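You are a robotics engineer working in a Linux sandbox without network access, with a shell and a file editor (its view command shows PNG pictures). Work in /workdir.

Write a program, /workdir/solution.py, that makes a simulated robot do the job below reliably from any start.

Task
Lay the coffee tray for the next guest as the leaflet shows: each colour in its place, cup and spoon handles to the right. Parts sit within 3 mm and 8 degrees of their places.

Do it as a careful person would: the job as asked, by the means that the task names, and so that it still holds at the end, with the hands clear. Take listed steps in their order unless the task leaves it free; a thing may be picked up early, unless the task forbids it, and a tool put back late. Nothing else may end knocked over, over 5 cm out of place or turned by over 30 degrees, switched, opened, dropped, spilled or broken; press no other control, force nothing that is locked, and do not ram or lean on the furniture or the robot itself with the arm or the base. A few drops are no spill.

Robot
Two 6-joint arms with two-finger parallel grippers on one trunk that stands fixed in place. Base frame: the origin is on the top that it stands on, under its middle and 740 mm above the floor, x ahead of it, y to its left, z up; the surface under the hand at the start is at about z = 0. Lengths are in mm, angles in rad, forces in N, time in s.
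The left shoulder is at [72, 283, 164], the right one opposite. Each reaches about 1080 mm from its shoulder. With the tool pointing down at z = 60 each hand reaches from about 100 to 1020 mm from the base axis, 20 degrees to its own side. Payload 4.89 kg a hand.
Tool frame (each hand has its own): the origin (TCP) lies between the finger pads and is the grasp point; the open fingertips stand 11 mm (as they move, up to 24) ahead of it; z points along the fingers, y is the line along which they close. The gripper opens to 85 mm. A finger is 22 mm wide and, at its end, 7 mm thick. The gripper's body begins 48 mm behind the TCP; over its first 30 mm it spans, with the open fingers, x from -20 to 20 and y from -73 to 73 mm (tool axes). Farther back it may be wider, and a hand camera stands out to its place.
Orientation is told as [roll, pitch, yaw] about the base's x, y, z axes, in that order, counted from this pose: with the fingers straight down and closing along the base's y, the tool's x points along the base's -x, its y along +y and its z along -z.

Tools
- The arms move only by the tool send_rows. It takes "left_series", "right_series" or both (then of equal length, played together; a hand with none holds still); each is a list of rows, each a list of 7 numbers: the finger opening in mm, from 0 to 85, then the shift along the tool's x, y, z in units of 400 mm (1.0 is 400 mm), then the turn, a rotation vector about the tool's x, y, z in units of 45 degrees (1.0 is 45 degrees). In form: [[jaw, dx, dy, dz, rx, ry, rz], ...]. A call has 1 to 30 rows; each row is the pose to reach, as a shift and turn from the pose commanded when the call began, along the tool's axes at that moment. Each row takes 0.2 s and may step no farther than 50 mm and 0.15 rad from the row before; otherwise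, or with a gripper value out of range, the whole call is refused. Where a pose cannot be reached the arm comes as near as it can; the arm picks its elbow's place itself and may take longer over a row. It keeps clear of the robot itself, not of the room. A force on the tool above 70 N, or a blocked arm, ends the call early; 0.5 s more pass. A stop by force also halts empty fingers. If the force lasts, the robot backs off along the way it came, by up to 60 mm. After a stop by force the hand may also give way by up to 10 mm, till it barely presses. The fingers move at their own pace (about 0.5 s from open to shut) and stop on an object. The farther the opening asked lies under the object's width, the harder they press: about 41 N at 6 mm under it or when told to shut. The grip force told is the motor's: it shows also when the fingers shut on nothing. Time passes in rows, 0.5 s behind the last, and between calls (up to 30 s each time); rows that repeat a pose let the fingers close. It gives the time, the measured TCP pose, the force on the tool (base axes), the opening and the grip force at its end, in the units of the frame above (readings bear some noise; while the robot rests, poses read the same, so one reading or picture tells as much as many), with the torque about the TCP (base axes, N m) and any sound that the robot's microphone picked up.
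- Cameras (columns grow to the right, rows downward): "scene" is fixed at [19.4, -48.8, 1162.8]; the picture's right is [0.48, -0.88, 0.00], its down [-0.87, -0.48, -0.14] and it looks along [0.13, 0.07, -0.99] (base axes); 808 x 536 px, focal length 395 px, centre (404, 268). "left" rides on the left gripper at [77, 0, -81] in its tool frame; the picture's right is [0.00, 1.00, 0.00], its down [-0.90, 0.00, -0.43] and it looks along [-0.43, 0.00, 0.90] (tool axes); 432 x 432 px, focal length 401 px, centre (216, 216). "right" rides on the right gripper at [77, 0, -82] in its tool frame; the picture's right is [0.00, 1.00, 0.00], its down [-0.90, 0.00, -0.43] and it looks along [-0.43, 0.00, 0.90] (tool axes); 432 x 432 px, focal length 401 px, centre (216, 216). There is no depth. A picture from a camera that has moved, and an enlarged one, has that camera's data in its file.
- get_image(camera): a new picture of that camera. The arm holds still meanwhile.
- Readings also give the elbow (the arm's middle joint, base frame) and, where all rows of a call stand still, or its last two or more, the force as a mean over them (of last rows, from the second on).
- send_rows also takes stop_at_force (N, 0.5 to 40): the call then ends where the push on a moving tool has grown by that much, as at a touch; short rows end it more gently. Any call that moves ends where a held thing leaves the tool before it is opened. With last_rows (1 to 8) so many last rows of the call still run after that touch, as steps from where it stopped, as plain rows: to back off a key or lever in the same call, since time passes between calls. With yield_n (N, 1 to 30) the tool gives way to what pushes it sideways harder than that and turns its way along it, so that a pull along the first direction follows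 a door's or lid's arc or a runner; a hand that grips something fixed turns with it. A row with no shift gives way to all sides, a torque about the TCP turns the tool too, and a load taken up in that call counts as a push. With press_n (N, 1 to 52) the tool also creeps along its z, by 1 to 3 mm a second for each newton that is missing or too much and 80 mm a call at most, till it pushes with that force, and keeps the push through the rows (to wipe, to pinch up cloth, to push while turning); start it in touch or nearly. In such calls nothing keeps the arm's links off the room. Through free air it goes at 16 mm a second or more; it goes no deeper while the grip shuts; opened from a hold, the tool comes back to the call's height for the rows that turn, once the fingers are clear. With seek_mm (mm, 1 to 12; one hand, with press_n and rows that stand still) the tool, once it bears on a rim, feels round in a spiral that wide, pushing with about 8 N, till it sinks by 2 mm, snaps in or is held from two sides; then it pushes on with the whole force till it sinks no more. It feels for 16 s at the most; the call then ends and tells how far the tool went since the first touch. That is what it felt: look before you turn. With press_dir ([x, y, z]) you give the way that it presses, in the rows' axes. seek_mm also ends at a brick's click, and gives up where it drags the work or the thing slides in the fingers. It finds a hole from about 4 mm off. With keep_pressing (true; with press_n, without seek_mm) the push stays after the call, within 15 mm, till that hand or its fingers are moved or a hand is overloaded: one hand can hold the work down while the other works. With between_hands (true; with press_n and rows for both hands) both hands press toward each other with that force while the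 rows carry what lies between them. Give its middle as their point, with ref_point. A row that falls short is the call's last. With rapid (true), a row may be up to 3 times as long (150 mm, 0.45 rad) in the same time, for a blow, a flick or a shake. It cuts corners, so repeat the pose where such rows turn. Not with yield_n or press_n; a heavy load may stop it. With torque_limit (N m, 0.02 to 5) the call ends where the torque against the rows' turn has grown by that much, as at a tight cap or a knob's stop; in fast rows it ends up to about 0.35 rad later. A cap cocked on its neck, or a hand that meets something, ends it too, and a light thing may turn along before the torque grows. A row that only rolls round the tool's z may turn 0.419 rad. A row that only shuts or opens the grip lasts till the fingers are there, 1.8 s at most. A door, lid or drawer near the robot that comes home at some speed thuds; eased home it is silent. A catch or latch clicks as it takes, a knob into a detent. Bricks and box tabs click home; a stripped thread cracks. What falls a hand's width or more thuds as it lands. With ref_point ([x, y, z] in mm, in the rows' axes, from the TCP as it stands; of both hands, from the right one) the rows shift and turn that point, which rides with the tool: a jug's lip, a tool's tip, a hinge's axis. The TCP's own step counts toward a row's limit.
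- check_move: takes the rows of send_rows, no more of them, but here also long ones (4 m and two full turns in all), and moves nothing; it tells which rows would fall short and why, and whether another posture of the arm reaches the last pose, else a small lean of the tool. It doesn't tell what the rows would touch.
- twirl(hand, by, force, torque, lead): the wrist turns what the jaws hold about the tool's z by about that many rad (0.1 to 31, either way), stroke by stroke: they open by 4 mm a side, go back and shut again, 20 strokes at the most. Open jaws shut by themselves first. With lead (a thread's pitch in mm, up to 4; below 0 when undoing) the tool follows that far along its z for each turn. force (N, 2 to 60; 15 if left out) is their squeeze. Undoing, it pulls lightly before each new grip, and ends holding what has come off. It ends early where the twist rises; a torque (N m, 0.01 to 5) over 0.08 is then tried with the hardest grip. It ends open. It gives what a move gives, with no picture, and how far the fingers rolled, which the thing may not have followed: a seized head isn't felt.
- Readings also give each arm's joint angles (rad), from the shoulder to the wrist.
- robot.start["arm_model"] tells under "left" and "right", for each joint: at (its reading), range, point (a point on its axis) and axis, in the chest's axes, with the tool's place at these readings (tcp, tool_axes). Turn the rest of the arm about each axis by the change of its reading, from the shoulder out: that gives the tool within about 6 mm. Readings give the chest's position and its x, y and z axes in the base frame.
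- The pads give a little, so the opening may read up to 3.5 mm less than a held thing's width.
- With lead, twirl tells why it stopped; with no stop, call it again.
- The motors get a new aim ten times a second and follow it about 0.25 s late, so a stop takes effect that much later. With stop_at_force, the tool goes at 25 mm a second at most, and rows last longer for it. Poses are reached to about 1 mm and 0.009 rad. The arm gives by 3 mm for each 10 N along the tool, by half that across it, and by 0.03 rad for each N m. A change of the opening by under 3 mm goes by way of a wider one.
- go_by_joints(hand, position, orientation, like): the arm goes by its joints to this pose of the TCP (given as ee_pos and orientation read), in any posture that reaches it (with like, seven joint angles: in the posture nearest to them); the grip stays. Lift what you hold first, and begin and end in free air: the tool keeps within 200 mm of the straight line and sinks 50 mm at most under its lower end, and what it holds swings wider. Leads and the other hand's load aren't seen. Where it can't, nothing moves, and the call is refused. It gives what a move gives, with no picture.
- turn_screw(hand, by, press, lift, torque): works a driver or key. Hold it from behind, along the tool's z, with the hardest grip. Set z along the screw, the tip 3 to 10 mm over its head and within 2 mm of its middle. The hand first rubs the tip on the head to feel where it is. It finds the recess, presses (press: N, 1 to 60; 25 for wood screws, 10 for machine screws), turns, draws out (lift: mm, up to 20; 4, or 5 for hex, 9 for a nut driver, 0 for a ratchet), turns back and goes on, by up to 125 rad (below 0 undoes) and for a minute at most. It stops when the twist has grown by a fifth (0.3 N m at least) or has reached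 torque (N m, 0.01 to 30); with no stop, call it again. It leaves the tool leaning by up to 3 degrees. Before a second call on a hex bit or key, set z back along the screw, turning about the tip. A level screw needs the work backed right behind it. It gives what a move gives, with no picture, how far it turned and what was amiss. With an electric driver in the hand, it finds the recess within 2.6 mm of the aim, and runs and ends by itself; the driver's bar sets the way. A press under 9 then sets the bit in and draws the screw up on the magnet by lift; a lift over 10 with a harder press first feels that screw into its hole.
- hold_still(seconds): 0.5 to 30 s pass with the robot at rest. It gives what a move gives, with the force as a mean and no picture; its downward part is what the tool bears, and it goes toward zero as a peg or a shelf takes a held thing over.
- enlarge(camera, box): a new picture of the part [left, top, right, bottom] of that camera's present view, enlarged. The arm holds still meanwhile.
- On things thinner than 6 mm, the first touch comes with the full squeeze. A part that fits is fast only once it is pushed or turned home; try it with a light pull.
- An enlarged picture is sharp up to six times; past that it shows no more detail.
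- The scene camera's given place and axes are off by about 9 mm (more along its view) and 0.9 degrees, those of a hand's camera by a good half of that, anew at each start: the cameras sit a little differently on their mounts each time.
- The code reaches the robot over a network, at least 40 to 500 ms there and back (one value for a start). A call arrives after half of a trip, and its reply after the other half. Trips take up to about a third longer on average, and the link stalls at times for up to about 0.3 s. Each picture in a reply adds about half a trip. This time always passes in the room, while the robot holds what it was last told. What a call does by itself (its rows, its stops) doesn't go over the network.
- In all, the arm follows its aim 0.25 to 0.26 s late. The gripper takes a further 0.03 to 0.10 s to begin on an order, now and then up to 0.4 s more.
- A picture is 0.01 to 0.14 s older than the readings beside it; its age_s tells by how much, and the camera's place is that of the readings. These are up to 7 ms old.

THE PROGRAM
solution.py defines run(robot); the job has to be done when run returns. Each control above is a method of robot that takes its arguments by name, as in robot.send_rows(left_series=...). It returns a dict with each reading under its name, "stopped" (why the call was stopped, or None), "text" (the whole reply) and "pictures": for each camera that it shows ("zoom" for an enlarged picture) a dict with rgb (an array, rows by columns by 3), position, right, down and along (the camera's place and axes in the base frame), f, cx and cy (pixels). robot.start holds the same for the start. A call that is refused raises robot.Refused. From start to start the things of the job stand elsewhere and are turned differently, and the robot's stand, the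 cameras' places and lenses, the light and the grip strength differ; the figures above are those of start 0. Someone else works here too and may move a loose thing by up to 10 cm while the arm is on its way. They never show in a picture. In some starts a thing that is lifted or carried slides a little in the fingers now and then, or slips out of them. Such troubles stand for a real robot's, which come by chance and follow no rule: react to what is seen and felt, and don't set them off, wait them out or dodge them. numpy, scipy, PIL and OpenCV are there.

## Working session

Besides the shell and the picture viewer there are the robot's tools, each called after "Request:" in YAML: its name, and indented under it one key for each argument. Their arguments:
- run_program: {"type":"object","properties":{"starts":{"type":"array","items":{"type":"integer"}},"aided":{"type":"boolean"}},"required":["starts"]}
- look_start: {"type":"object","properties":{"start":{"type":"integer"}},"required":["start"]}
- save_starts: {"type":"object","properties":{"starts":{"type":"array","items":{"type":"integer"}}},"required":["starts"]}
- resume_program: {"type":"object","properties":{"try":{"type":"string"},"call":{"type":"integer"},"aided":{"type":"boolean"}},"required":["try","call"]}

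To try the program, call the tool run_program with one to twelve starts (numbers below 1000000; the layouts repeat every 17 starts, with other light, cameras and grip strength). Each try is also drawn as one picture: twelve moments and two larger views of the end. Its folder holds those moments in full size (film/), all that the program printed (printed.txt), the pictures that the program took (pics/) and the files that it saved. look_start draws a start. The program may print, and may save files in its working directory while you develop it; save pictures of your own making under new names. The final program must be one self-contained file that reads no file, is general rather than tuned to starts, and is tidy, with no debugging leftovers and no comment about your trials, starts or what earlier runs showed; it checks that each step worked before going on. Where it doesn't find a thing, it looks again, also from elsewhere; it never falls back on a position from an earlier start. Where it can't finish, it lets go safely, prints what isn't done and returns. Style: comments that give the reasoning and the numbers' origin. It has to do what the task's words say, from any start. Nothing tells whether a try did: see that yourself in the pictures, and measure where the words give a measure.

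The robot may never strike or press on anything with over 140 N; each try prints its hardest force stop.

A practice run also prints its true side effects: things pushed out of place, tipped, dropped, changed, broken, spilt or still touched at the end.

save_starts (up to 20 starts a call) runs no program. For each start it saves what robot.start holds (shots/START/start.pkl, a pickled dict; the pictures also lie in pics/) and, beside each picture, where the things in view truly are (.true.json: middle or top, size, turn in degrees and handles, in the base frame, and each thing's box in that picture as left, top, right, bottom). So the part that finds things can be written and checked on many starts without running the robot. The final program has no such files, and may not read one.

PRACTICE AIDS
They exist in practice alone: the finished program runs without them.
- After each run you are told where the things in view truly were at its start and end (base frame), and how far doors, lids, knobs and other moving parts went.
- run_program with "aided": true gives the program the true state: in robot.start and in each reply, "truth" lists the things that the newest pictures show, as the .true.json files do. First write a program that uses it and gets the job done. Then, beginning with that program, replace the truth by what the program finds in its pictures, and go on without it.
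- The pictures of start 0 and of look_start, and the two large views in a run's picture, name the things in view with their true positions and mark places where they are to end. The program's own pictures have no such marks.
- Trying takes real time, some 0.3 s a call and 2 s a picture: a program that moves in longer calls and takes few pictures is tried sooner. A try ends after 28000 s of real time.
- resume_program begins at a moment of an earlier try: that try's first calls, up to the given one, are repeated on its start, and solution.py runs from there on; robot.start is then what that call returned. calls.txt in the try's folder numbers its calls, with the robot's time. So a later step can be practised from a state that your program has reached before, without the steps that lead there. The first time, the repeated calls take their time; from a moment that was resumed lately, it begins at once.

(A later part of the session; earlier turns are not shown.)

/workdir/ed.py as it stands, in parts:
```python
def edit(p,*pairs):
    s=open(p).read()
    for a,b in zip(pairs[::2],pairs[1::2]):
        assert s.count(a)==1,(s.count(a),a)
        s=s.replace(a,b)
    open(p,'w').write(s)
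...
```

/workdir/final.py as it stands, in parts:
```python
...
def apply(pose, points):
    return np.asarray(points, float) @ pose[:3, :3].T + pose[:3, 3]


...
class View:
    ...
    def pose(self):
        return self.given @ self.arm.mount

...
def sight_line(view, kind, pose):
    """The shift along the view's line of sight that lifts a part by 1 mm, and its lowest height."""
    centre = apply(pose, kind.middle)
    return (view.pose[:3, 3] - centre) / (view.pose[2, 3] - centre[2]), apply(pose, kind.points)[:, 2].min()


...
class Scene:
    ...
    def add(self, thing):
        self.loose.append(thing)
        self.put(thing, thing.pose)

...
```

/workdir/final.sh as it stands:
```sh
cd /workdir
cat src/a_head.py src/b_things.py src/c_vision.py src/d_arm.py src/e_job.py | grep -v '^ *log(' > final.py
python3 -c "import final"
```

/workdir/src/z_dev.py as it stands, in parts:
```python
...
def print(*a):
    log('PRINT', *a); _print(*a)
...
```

```bash
cd /workdir && sed -n 470,900p src/e_job.py
```

```text
        return max(things, key=lambda thing: (
            min(self.trust(thing), 0.5) * (1 if self.in_area(thing.pose[None, :3, 3], False)[0] else 3),
            -thing.pose[0, 3]))


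# ----------------------------------------------------------------------------- laying the tray

HOVER = 22.0    # a held part waits this high over its seat's edge, so the camera sees the seat


@dataclass(eq=False)
class Hold:
    thing: Thing
    grip: Grip
    pose: np.ndarray        # of the part in the tool's frame


class Job(Scene):
    def goal(self, place):
        """Where the part has to go, as the arm at work measures it."""
        goal = self.arm.tray @ place.seat
        if place.sort.kind is LID:
            goal[:2, 3] = self.place_of(POT).thing.pose[:2, 3]
        return goal

    def place_of(self, kind):
        return next(place for place in self.places if place.sort.kind is kind)

    def in_place(self, place, pose):
        # The task allows 3 mm and 8 degrees; the rest is left for the error of measuring.
        off = inv(self.goal(place)) @ pose
        turn = tilt_of(off) if place.sort.kind.round else norm(rotvec(off))
        return norm(off[:3, 3]) < 2.2 and turn < np.radians(6)

    def costs(self, poses, opening, ignore=()):
        """For each tool pose, how cramped and twisted the hand would be; infinite if barred."""
        def gap(poses, height):
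            return self.room.clearance(arm, raised(poses, height), opening, NO_LOAD, ignore)

        arm, costs = self.arm, np.full(len(poses), np.inf)
        slopes = abs(poses[:, 2, 1])        # of the closing line
        free = np.flatnonzero((gap(poses, 0) > 0.5) & (slopes < 0.77))
        # The gap under the fingertips is small by design, so room is judged a little higher up.
        rooms = 1.5 * np.minimum(gap(poses[free], 8), 10) + np.minimum(gap(poses[free], 70), 15)
        for index, room in zip(free[rooms > 10], rooms[rooms > 10]):
            pose = poses[index]
            twist = arm.posture(pose)[1] - np.arctan2(*(pose[:3, 3] - arm.base)[1::-1])
            costs[index] = 30 - room + 0.7 * abs(twist) + 20 * slopes[index]
        return costs

    def aversion(self, poses):
        """The further cost of tool poses that are like ones tried in vain."""
        return sum(15 * np.exp(-(distance(poses, other) / 30) ** 2) for other in self.arm.barred)

    def in_turn(self, poses, costs):
        """Indices of tool poses to try, the most promising first."""
        costs = np.array(costs)
        for _ in range(min(12, np.isfinite(costs).sum())):
            index = np.argmin(costs + self.aversion(poses))
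            yield index
            costs[index] = np.inf
            self.arm.barred.append(poses[index])

    def find_handle(self, thing):
        """Look at a cup from above, as a view from afar may not have shown its handle."""
        view = self.look_at(self.arm, apply(thing.pose, CUP.middle), 260)
        score, pose = locate(view, CUP, thing.pose, 10) if view else (0, None)
        log("  handle", view and view.index, round(score, 2), view and round(handle_contrast(view, pose), 2), view and np.degrees(angles(inv(thing.pose) @ pose)[0]).round(1))
        if score > 0.45:
            self.put(thing, pose)

    def reach_for(self, thing, place):
        """Bring a hand over a part; returns the grip, and the tool's pose for it.

        If no grip lets a hand lay the part in the place, or there is no place, any will do that
        lets it move the part elsewhere.
        """
        kind = thing.sort.kind
        arms = sorted((arm for arm in self.arms if arm.tray is not None),
                      key=lambda arm: norm(thing.pose[:2, 3] - arm.base[:2]) - 150 * (arm is self.arm))
        if kind is CUP and upright(thing.pose):
            self.use(arms[0])
            self.find_handle(thing)
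        for direct, arm in itertools.product((True, False) if place else (False,), arms):
            self.use(arm)
            poses = np.array([thing.pose @ kind.spins @ grip.pose for grip in kind.grips])
            costs = np.array([grip.cost + self.costs(picks, grip.opening, [thing])
                              for grip, picks in zip(kind.grips, poses)])
            for grip, row in zip(kind.grips, costs):
                if direct and np.isfinite(row).any():
                    lays = self.goal(place) @ kind.spins @ grip.pose
                    row += (self.costs(lays, grip.opening, [thing]) + self.aversion(lays)).min()
            poses = poses.reshape(-1, 4, 4)
            for index in self.in_turn(poses, costs.ravel()):
                grip, pose = kind.grips[index // len(kind.spins)], poses[index]
                arm.opening = grip.opening
                # Below 85 mm the fingertips could meet a part that someone has moved there.
                height = max(85, top_of(thing) + 20) - tip_height(pose, grip)
                # The hand comes straight down to where it takes its close look.
                close = look_height(thing, grip, pose)
                if self.room.travel(arm, above(raised(pose, close), -close), height):
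                    log("plan", arm.name, direct, round(costs.ravel()[index], 1), np.degrees(angles(pose @ FINGERS_DOWN)).round())
                    return grip, pose
        raise Cramped("neither hand can grip it")

    def close_in(self, thing, grip, pose):
        """Look at the part from just over it; returns the tool's pose for the grip, corrected."""
        arm, kind = self.arm, thing.sort.kind
        height = look_height(thing, grip, pose)
        if arm.feel(raised(pose, height), 5):
            raise Mishap("something is in the way")
        view = arm.look()
        score, found = locate(view, kind, thing.pose, 10, False)
        seen = self.judge(view, self.white(view), kind, score, found)
        log("  close", view.index, round(score, 2), round(seen.quality, 2), seen.pose[:3, 3], (seen.pose - thing.pose)[:2, 3], round(np.degrees(angles(seen.pose)[0]), 1), err(kind, seen.pose))
        # A cup that has been moved may have been turned too.
        upset = kind is CUP and distance(found, thing.pose) > 4
        if score < 0.45 or seen.sort is not thing.sort or upset:
            raise Mishap("it is not where it was seen")
        pose = found @ inv(thing.pose) @ pose
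        self.put(thing, found)
        arm.glide(raised(pose, height - 4))
        return pose

    def grasp(self, thing, grip, pose):
        arm = self.arm
        # A spoon that lies flat is so thin that the fingertips have to rest on the table.
        flat = thing.sort.kind is SPOON and tip_height(grip.pose, grip) > 0
        # The lowest grips leave less room under the fingertips than the arm may be off.
        if arm.feel(above(pose, -2 * flat), 4) and arm.pose[2, 3] > pose[2, 3] + 3:
            raise Mishap("the fingers touched something")
        # 6 mm under the part's width gives the full squeeze.
        arm.set_fingers(grip.width - 8)
        off = apply(inv(pose), arm.pose[:3, 3])
        log("  grip", arm.width, off)
        if not self.holds(grip):
            raise Mishap("the grip missed")
        # The fingers centre the part between them, but leave the tool's other errors as they are.
        hold = Hold(thing, grip, shifted(inv(pose) @ thing.pose, -off * (1, 0, 1)))
        arm.carry(thing.sort.kind, hold.pose)
        self.room.solids.setdefault("stands", []).extend(self.room.solids[thing, "stand"])
        self.forget(thing)
        return hold

    def holds(self, grip):
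        # The soft pads make the opening read up to 3.5 mm under the part's width.
        return max(grip.width - 6, 2) < self.arm.width < grip.width + 4

    def carry_to(self, hold, goals, height, costs=0.0):
        """Bring the held part so high over the best of some poses; returns which it was."""
        poses = goals @ inv(hold.pose)
        for index in self.in_turn(poses, costs + self.costs(poses, hold.grip.opening)):
            if self.room.travel(self.arm, poses[index], height):
                return index
        raise Mishap("it cannot be laid as it is held")

    def check_hold(self, view, hold):
        """Measure how the part sits in the fingers; returns how far it has moved there."""
        kind = hold.thing.sort.kind
        if not self.holds(hold.grip):
            raise Mishap("it slipped out of the fingers")
        score, seen = locate_in_hand(view, kind, hold.pose)
        log("  held", view.index, round(score, 2), (seen - hold.pose)[:3, 3], np.degrees(rotvec(seen @ inv(hold.pose))).round(1), self.arm.width, err(kind, view.tool @ seen))
        moved = distance(seen, hold.pose) if score > 0.3 else 0
        if moved:
            hold.pose = seen
            self.arm.carry(kind, seen)
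        view.hide(kind.shape, view.tool @ hold.pose, 2)
        return moved

    def tray_in(self, view, spread):
        """The tray's pose in a close view of it, or None if it is not where it should be."""
        shown = view.open
        self.hide_known(view)
        tray = follow_tray(view.arm.tray, view, spread)
        match = tray_match(tray, view)
        view.open = shown
        log("  tray", round(match, 2), (tray - view.arm.tray)[:2, 3], np.degrees(angles(tray)[0]).round(2))
        return tray if match > 0.5 else None

    def insert(self, place, hold):
        """Carry the part to its seat and lower it in; returns its pose there."""
        arm, kind = self.arm, place.sort.kind
        # The seats leave a millimetre of play, and the arm may be off by as much.
        seeks, tray_checked = [3, 3, 6], False
        arm.glide(above(arm.aim, kind.depth + HOVER), 10)
        for _ in range(6):
            spin = kind.spins[self.carry_to(hold, self.goal(place) @ kind.spins, kind.depth + HOVER)]
            view = arm.look()
            if self.check_hold(view, hold) > 6:
                continue
            if self.tray_in(view, 0.5) is not None or tray_checked:
                pose = self.goal(place) @ spin @ inv(hold.pose)
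                if self.lower(pose, kind.depth, seeks.pop(0)):
                    if kind is SPOON:
                        self.touch_up(pose)
                    return pose @ hold.pose
                arm.glide(above(pose, kind.depth + HOVER), 10)
                arm.barred.append(pose)
                if not seeks:
                    break
            # The tray is loose; someone, or the feeling for the seat, may have shifted it.
            self.refind_tray()
            tray_checked = True
        raise Mishap("it would not go into its seat")

    def lower(self, pose, depth, seek):
        """Lower the held part through the seat's edge, `depth` over pose; True if it got in."""
        arm = self.arm
        if arm.feel(above(pose, depth + 8), 5):
            return False
        arm.glide(above(pose, depth + 3), 8)
        log("  over", (arm.pose - pose)[:3, 3], (arm.aim - pose)[:3, 3])
        touched = arm.feel(above(pose, -3), 1.5)
        log("  down", touched, (arm.pose - pose)[:3, 3])
        # From this height down the seat guides the part, and it settles when let go.
        inside = pose[2, 3] + max(0.6 * depth, depth - 5)
        if touched and arm.pose[2, 3] > inside:
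            arm.send([arm.aim] * 3, press_n=5, seek_mm=seek, press_dir=(-arm.aim[2, :3]).tolist())
            log("  seek", (arm.pose - pose)[:3, 3])
        return arm.pose[2, 3] < inside

    def touch_up(self, pose):
        """Nothing centres a spoon in its lane, so it is set down anew until the arm hits the spot."""
        arm = self.arm
        for _ in range(4):
            if norm((arm.pose - pose)[:2, 3]) < 1:
                return
            arm.glide(above(pose, arm.pose[2, 3] - pose[2, 3] + 2.5))
            arm.feel(above(pose, -3), 1.5)
            log("  again", (arm.pose - pose)[:3, 3])

    def set_down(self, hold):
        """Put the held part on a free spot near the tray, upright if the grip allows."""
        arm, kind = self.arm, hold.thing.sort.kind
        spots = self.cells(40)
        solids = [solid for group in self.room.solids.values() for solid in group]
        feet = [(other.base * (1, 1, 0), other.base, 180) for other in self.arms]
        room = np.minimum(gaps(spots, solids, MAST + feet) - kind.radius, 60)
        ranks = np.argsort(norm(spots - self.tray[:3, 3], axis=1)
                           + 0.3 * norm(spots - arm.pose[:3, 3], axis=1) - 10 * room)
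        rests = [(40 * tilt_of(poses[0]), frame(yaw=yaw) @ poses[0] @ spin)
                 for poses in resting_poses(kind, 1.0, 0.0) for yaw in np.arange(12) * np.pi / 6
                 for spin in (kind.spins[:1] if upright(poses[0]) else kind.spins)]
        for spot in spots[ranks[room[ranks] > 20][:9:3]]:
            with suppress(Mishap):
                goals = shifted(np.array([pose for _, pose in rests]), spot)
                # Fingertips that reach under the part come down on the table first.
                goals[:, 2, 3] += [max(0, 1 - tip_height(pose, hold.grip))
                                   for pose in goals @ inv(hold.pose)]
                self.carry_to(hold, goals, HOVER, np.array([cost for cost, _ in rests]))
                break
        # Even with no way to a free spot, the part is lowered until it rests rather than dropped.
        arm.feel(above(arm.aim, -3 - apply(arm.aim, arm.load[:, :3])[:, 2].min()), 1.5)
        log("  set down", arm.pose[:3, 3], round(np.degrees(tilt_of(arm.pose @ hold.pose))))

    def let_go(self, grip):
        arm = self.arm
        arm.load = NO_LOAD
        arm.set_fingers(grip.opening)
        arm.glide(raised(arm.aim, 60), 15)

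    def sits(self, view, place):
        """Whether a view shows the part properly in its place."""
        kind, goal = place.sort.kind, self.goal(place)
        score, pose = locate(view, kind, goal, 10)
        seen = self.judge(view, self.white(view), kind, score, pose)
        log("  laid", place.name, view.index, round(score, 2), round(seen.quality, 2), (pose - goal)[:2, 3], round(np.degrees(angles(inv(goal) @ pose)[0]), 1), err(kind, pose))
        # An empty seat or the open pot has much the outline of a part, but not its colour.
        good = (score > 0.4 and seen.quality > 0.25 and seen.sort is place.sort
                and self.in_place(place, pose))
        if good:
            self.put(place.thing, pose)
        return good

    def inspect(self, place):
        """Look whether the part is properly in its place, and return the view that shows it so."""
        kind = place.sort.kind
        # Only a slanting view shows whether a packet is all the way down.
        for lean in (0.45, 0.15) if kind is PACKET else (0.15, 0.4):
            view = self.look_at(self.arm, apply(self.goal(place), kind.middle), 220, lean)
            if view is None:
                continue
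            tray = self.tray_in(view, 1.5)
            if tray is None:
                self.refind_tray()
            elif (shift := distance(tray, self.arm.tray)) > 0.8:
                # One view is hardly better than a millimetre, so a small shift is half believed.
                self.move_tray(between(self.arm.tray, tray, 0.5 if shift < 1.5 else 1))
            if self.sits(view, place):
                return view
        thing, place.thing = place.thing, None
        self.look_for(thing, thing.pose[:3, 3], fallen=True)
        raise Mishap("it does not sit in its place")

    def put_aside(self, thing, grip, hold):
        """Set the part down if the hand holds it, raise the hand, and look where the part is now."""
        if hold and self.holds(grip):
            with suppress(Mishap):
                self.set_down(hold)
        spot = (self.arm.pose @ hold.pose if hold else thing.pose)[:3, 3]
        self.let_go(grip)
        self.look_for(thing, spot, fallen=bool(hold))

    def make_room(self, thing):
        """Move the nearest loose part away from one that is hemmed in; False if none is near."""
        def apart(other):
            return norm(other.pose[:2, 3] - thing.pose[:2, 3])

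        # The open hand spans 73 mm to each side, and a cup with its handle 50. Packets and spoons
        # are best left on their stands.
        others = [other for other in self.loose
                  if other is not thing and apart(other) < 123 and not other.sort.kind.stand]
        if not others:
            return False
        other, hold = min(others, key=apart), None
        log("MAKE ROOM", other.sort.kind.name, other.pose[:3, 3])
        grip, pose = self.reach_for(other, None)
        try:
            hold = self.grasp(other, grip, self.close_in(other, grip, pose))
            self.arm.glide(above(self.arm.aim, HOVER), 10)
        finally:
            self.put_aside(other, grip, hold)
        return True

    def attempt(self, place):
        """One try at laying a part. Whatever happens, the hand is empty and raised after it."""
        thing, hold = self.find(place.sort), None
        if self.in_place(place, thing.pose):
            self.loose.remove(thing)
            place.thing = thing
            return
        self.failures.append((thing.sort, thing.pose[:2, 3]))
        try:
            grip, pose = self.reach_for(thing, place)
        except Cramped:
            with suppress(Mishap):
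                if self.make_room(thing):
                    self.failures = [failure for failure in self.failures if failure[0] is not thing.sort]
            self.look_for(thing, thing.pose[:3, 3])
            raise
        try:
            hold = self.grasp(thing, grip, self.close_in(thing, grip, pose))
            self.failures.pop()
            self.put(thing, self.insert(place, hold))
        except TROUBLES:
            log("MISHAP!", _sys.exc_info()[1])
            self.arm.barred.append(pose)
            self.put_aside(thing, grip, hold)
            raise
        place.thing = thing
        self.let_go(grip)
        self.inspect(place)

    def lay(self, place):
        if place.sort.kind is LID and not self.place_of(POT).thing:
            place.trouble = "the sugar pot is not in its place"
            return
        for _ in range(8):
            try:
                return self.attempt(place)
            except TROUBLES as mishap:
                log("MISHAP", mishap)
                place.trouble = str(mishap)
                if isinstance(mishap, NotFound):
                    return

    def review(self):
        """Check all that is laid once more, as later work or someone else may have upset it."""
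        view = None
        for place in self.places:
            # The lid hides the pot, and stands for both.
            if place.thing and place.sort.kind is not POT and not (view and self.sits(view, place)):
                try:
                    view = self.inspect(place)
                except TROUBLES as mishap:
                    log("MISHAP", mishap)
                    place.trouble = str(mishap)

    def prepare(self):
        """Find out all that is not known yet."""
        if self.tray is None:
            self.find_tray()
        for arm in sorted(self.arms, key=lambda arm: arm is not self.arm):
            if arm.tray is None:
                self.calibrate(arm)
            if arm.tray is not None and not self.places:
                self.read_leaflet(arm)
        if all(arm.tray is None for arm in self.arms):
            raise Mishap("neither camera could be calibrated on the tray")
        if not self.places:
            raise Mishap("the leaflet was not found")
        # A part that has not been seen is also an obstacle that the arms do not know of.
        for far in (480, 380):
            self.survey([place.sort for place in self.places], far)

    def lay_all(self):
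        done = -1
        for _ in range(4):
            self.searched.clear()
            for place in self.places:
                if not place.thing:
                    log("==", place.name)
                    log(checkpoint(self))
                    self.lay(place)
            log("== review")
            log(checkpoint(self))
            self.review()
            before, done = done, sum(bool(place.thing) for place in self.places)
            if done in (before, len(self.places)):
                return


def run(robot):
    job = Job(robot)
    for _ in range(2):
        try:
            job.prepare()
            job.lay_all()
            break
        except TROUBLES as mishap:
            print("Interrupted: %s." % mishap)
    for arm in job.arms:
        with suppress(Mishap):
            job.park(arm)
    undone = [place for place in job.places if not place.thing]
    for place in undone:
        print("Not done: %s (%s)." % (place.name, place.trouble))
    if not undone:
        print("The tray is laid." if job.places else "Not done: nothing is laid.")
```

```bash
cd /workdir && python3 - <<'EOF'
from ed import edit
edit('src/c_vision.py',
'''    centre = apply(pose, kind.middle)
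    return (view.pose[:3, 3] - centre) / (view.pose[2, 3] - centre[2]), apply(pose, kind.points)[:, 2].min()
''',
'''    ray = view.pose[:3, 3] - apply(pose, kind.middle)
    return ray / ray[2], apply(pose, kind.points)[:, 2].min()
''')
edit('src/e_job.py',
'''                    self.failures = [failure for failure in self.failures if failure[0] is not thing.sort]
''',
'''                    self.failures = [each for each in self.failures if each[0] is not thing.sort]
''')
EOF
sh build.sh; sh final.sh; wc final.py; awk 'length>105{print FILENAME": "FNR": "length}' final.py; grep -n "log(\|checkpoint\|_sys\|err(\|\.index\b" final.py; python3 -m pyflakes final.py 2>&1 | head; python3 - <<'EOF'
import ast,collections,builtins
src=open('/workdir/final.py').read()
t=ast.parse(src)
loads=collections.Counter()
for n in ast.walk(t):
    if isinstance(n,ast.Name) and isinstance(n.ctx,ast.Load): loads[n.id]+=1
    if isinstance(n,ast.Attribute) and isinstance(n.ctx,ast.Load): loads[n.attr]+=1
defs=set()
for n in ast.walk(t):
    if isinstance(n,(ast.FunctionDef,ast.ClassDef)): defs.add(n.name)
    if isinstance(n,ast.Name) and isinstance(n.ctx,ast.Store): defs.add(n.id)
    if isinstance(n,ast.Attribute) and isinstance(n.ctx,ast.Store): defs.add(n.attr)
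    if isinstance(n,ast.arg): defs.add(n.arg)
    if isinstance(n,(ast.Import,ast.ImportFrom)):
        for a in n.names: defs.add((a.asname or a.name))
    if isinstance(n,ast.ExceptHandler) and n.name: defs.add(n.name)
print('unused',sorted(d for d in defs if not loads[d]))
names={n.id for n in ast.walk(t) if isinstance(n,ast.Name) and isinstance(n.ctx,ast.Load)}
print('undefined',sorted(n for n in names if n not in defs and not hasattr(builtins,n)))
# per-function unused locals
for f in ast.walk(t):
    if isinstance(f,ast.FunctionDef):
        st={n.id for n in ast.walk(f) if isinstance(n,ast.Name) and isinstance(n.ctx,ast.Store)}
        ld={n.id for n in ast.walk(f) if isinstance(n,ast.Name) and isinstance(n.ctx,ast.Load)}
        ar={a.arg for a in f.args.args}
        u=(st|ar)-ld-{'_','self'}
        if u: print(f.name,u)
EOF
cat src/z_dev.py
```

```text
  2111  12850 102943 final.py
580:    logs = np.log((colour / white + 0.2) / 1.2)
1333:            self.park(self.arms[1 - self.arms.index(arm)])
python3.13: No module named pyflakes
unused ['_', '__init__', '__post_init__']
undefined []


# ======================= DEV HARNESS =======================
import pickle as _pickle, sys as _sys, time as _time, traceback as _tb
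_real_run = run
_LOG = {'views': [], 'calls': [], 'states': {}}
_out = open('dev.txt', 'w') if __name__ != 'core' else _sys.stdout
_print = print
_clock = [0]
def log(*a):
    if a == (None,): return
    if len(a) > 1 and isinstance(a[1], Exception) and not isinstance(a[1], Mishap): a = a + ('BUG', _tb.format_exc())
    _print('%6.1f' % _clock[0], *a, file=_out, flush=True)
def print(*a):
    log('PRINT', *a); _print(*a)
def wrap(a): return (a + np.pi) % (2 * np.pi) - np.pi
_NAMES = {'tea packet': 'tea packet', 'capsule': 'coffee capsule', 'milk pot': 'milk pot', 'sugar pot': 'sugar pot', 'lid': 'sugar pot lid', 'cup': 'espresso cup', 'spoon': 'espresso spoon'}
_truth = [None]
def err(kind, pose):
    mid = apply(pose, kind.middle)
    c = [t for t in _truth[0] or [] if t['name'] == _NAMES[kind.name]]
    if not c: return ''
    t = min(c, key=lambda t: norm(mid - t['centre']))
    return 'TRUE-est %s yaw %s tilt %s' % ((t['centre'] - mid).round(1), '' if kind.round else round(float(np.degrees(wrap(np.radians(t['yaw']) - angles(pose)[0]))), 1), t.get('tilt'))
import io as _io, base64 as _b64
_NAMED = {k: v for k, v in list(globals().items()) if isinstance(v, (Kind, Shape)) or (isinstance(v, type) and v.__module__ == __name__)}
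def checkpoint(job):
    if __name__ == 'core': return
    robot = job.arms[0].robot
    class P(_pickle.Pickler):
        def persistent_id(s, o):
            if o is robot: return 'robot'
            for k, v in _NAMED.items():
                if v is o: return k
    f = _io.BytesIO(); P(f).dump(job); _LOG['states'][robot.n] = f.getvalue(); log('   checkpoint', robot.n)
def _restore(robot, data):
    class U(_pickle.Unpickler):
        def persistent_load(s, k): return robot if k == 'robot' else _NAMED[k]
    return U(_io.BytesIO(data)).load()
_RESUME = None; _MAX = 1500
_DROP = {}
_cur = [None]
_lay = Job.lay
def _lay2(self, place):
    _cur[0] = place.name; _lay(self, place)
    if place.name == _STOP: raise SystemError('stop')
_STOP = None; _CRAMP = set()
_reach = Job.reach_for
def _reach2(self, thing, place):
    if place and place.name in _CRAMP:
        _CRAMP.remove(place.name); self.use(min(self.arms, key=lambda arm: norm(thing.pose[:2, 3] - arm.base[:2]))); raise Cramped('forced')
    return _reach(self, thing, place)
Job.reach_for = _reach2
Job.lay = _lay2
_follow = Arm.follow
def _follow2(self, poses):
    poses = list(poses)
    if len(self.load) and _cur[0] in _DROP and len(poses) > 9:
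        v = _DROP.pop(_cur[0]); o = self.opening
        k = int(np.argmin([norm(p[:2, 3] - v) for p in poses])) + 1 if isinstance(v, tuple) else int(v * (len(poses) - 1)) + 1
        if isinstance(v, tuple): poses = poses[:k - 1] + [shifted(poses[k - 1], np.r_[v - poses[k - 1][:2, 3], 0])] * 4; k += 1
        if k > 26: _follow(self, poses[:k - 20]); poses = poses[k - 20:]; k = 20
        rows = self.series(poses[:k + 3])[self.name + '_series']
        for r in rows[k:]: r[0] = min(85, self.width + 10)
        self._read(self.robot.send_rows(**{self.name + '_series': rows})); self.aim = self.pose
        self.set_fingers(o); log('FORCED DROP', self.pose[:3, 3], self.width)
        raise Mishap('the held thing left the tool')
    return _follow(self, poses)
Arm.follow = _follow2
class _Proxy:
    def __init__(s, r): s._r = r; s.start = r.start; s.Refused = r.Refused; s.n = 0
    def __getattr__(s, k):
        f = getattr(s._r, k)
        def g(**kw):
            s.n += 1
            r = f(**kw)
            if 'clock' in r: _clock[0] = r['clock']
            if r.get('stopped') and not ('stop_at_force' in kw and 'force' in r['stopped'][:60]): log('   call', s.n, k, 'STOPPED', r['stopped'][:300])
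            if k == 'send_rows':
                known = ('clock', 'left_', 'right_', 'chest', 'head pan')
                extra = [l for l in r['text'].split('\n') if not l.startswith(known) and 'joints allow a turn' not in l and not (r.get('stopped') and r['stopped'] in l)]
                if extra: log('   call', s.n, 'SAYS', str(extra)[:300])
            _LOG['calls'].append((s.n, k, kw, {a: b for a, b in r.items() if a not in ('pictures',)}))
            s.last = r
            if r.get('pictures'): _truth[0] = r.get('truth')
            if s.n > _MAX: raise SystemError("too many calls")
            return r
        return g
_vi = View.__init__
def _vinit(self, picture, arm):
    _vi(self, picture, arm)
    if __name__ == 'core': return
    self.index = len(_LOG['views'])
    _LOG['views'].append(dict(picture=picture, arm=arm.name, tool=arm.pose, width=arm.width, mount=arm.mount, call=arm.robot.n,
        truth=arm.robot.last.get('truth'), caller=[f.name for f in _tb.extract_stack()[-7:-1]], tray=arm.tray))
View.__init__ = _vinit
def run(robot):
    np.set_printoptions(precision=2, suppress=True, linewidth=170)
    t = _time.time(); c = _time.process_time()
    try:
        p = _Proxy(robot)
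        if _RESUME:
            p.n = _RESUME[0]; _job = _restore(p, _b64.b64decode(_RESUME[1])); globals()['Job'] = lambda robot: _job
            for a in _job.arms: a._read(robot.start); a.aim = a.pose; a.opening = a.width
        _real_run(p)
    except Exception:
        log(_tb.format_exc()); _print(_tb.format_exc()[-600:])
    _LOG['start'] = robot.start
    _pickle.dump(_LOG, open('log.pkl', 'wb'))
    import resource as _res
    _print('real %.0f cpu %.0f views %d rss %d' % (_time.time() - t, _time.process_time() - c, len(_LOG['views']), _res.getrusage(0).ru_maxrss // 1024))
```

```bash
cd /workdir && cp final.py solution.py && md5sum solution.py final.py
```

```text
593a42254335d3bb619fdb1c58bbe270  solution.py
593a42254335d3bb619fdb1c58bbe270  final.py
```

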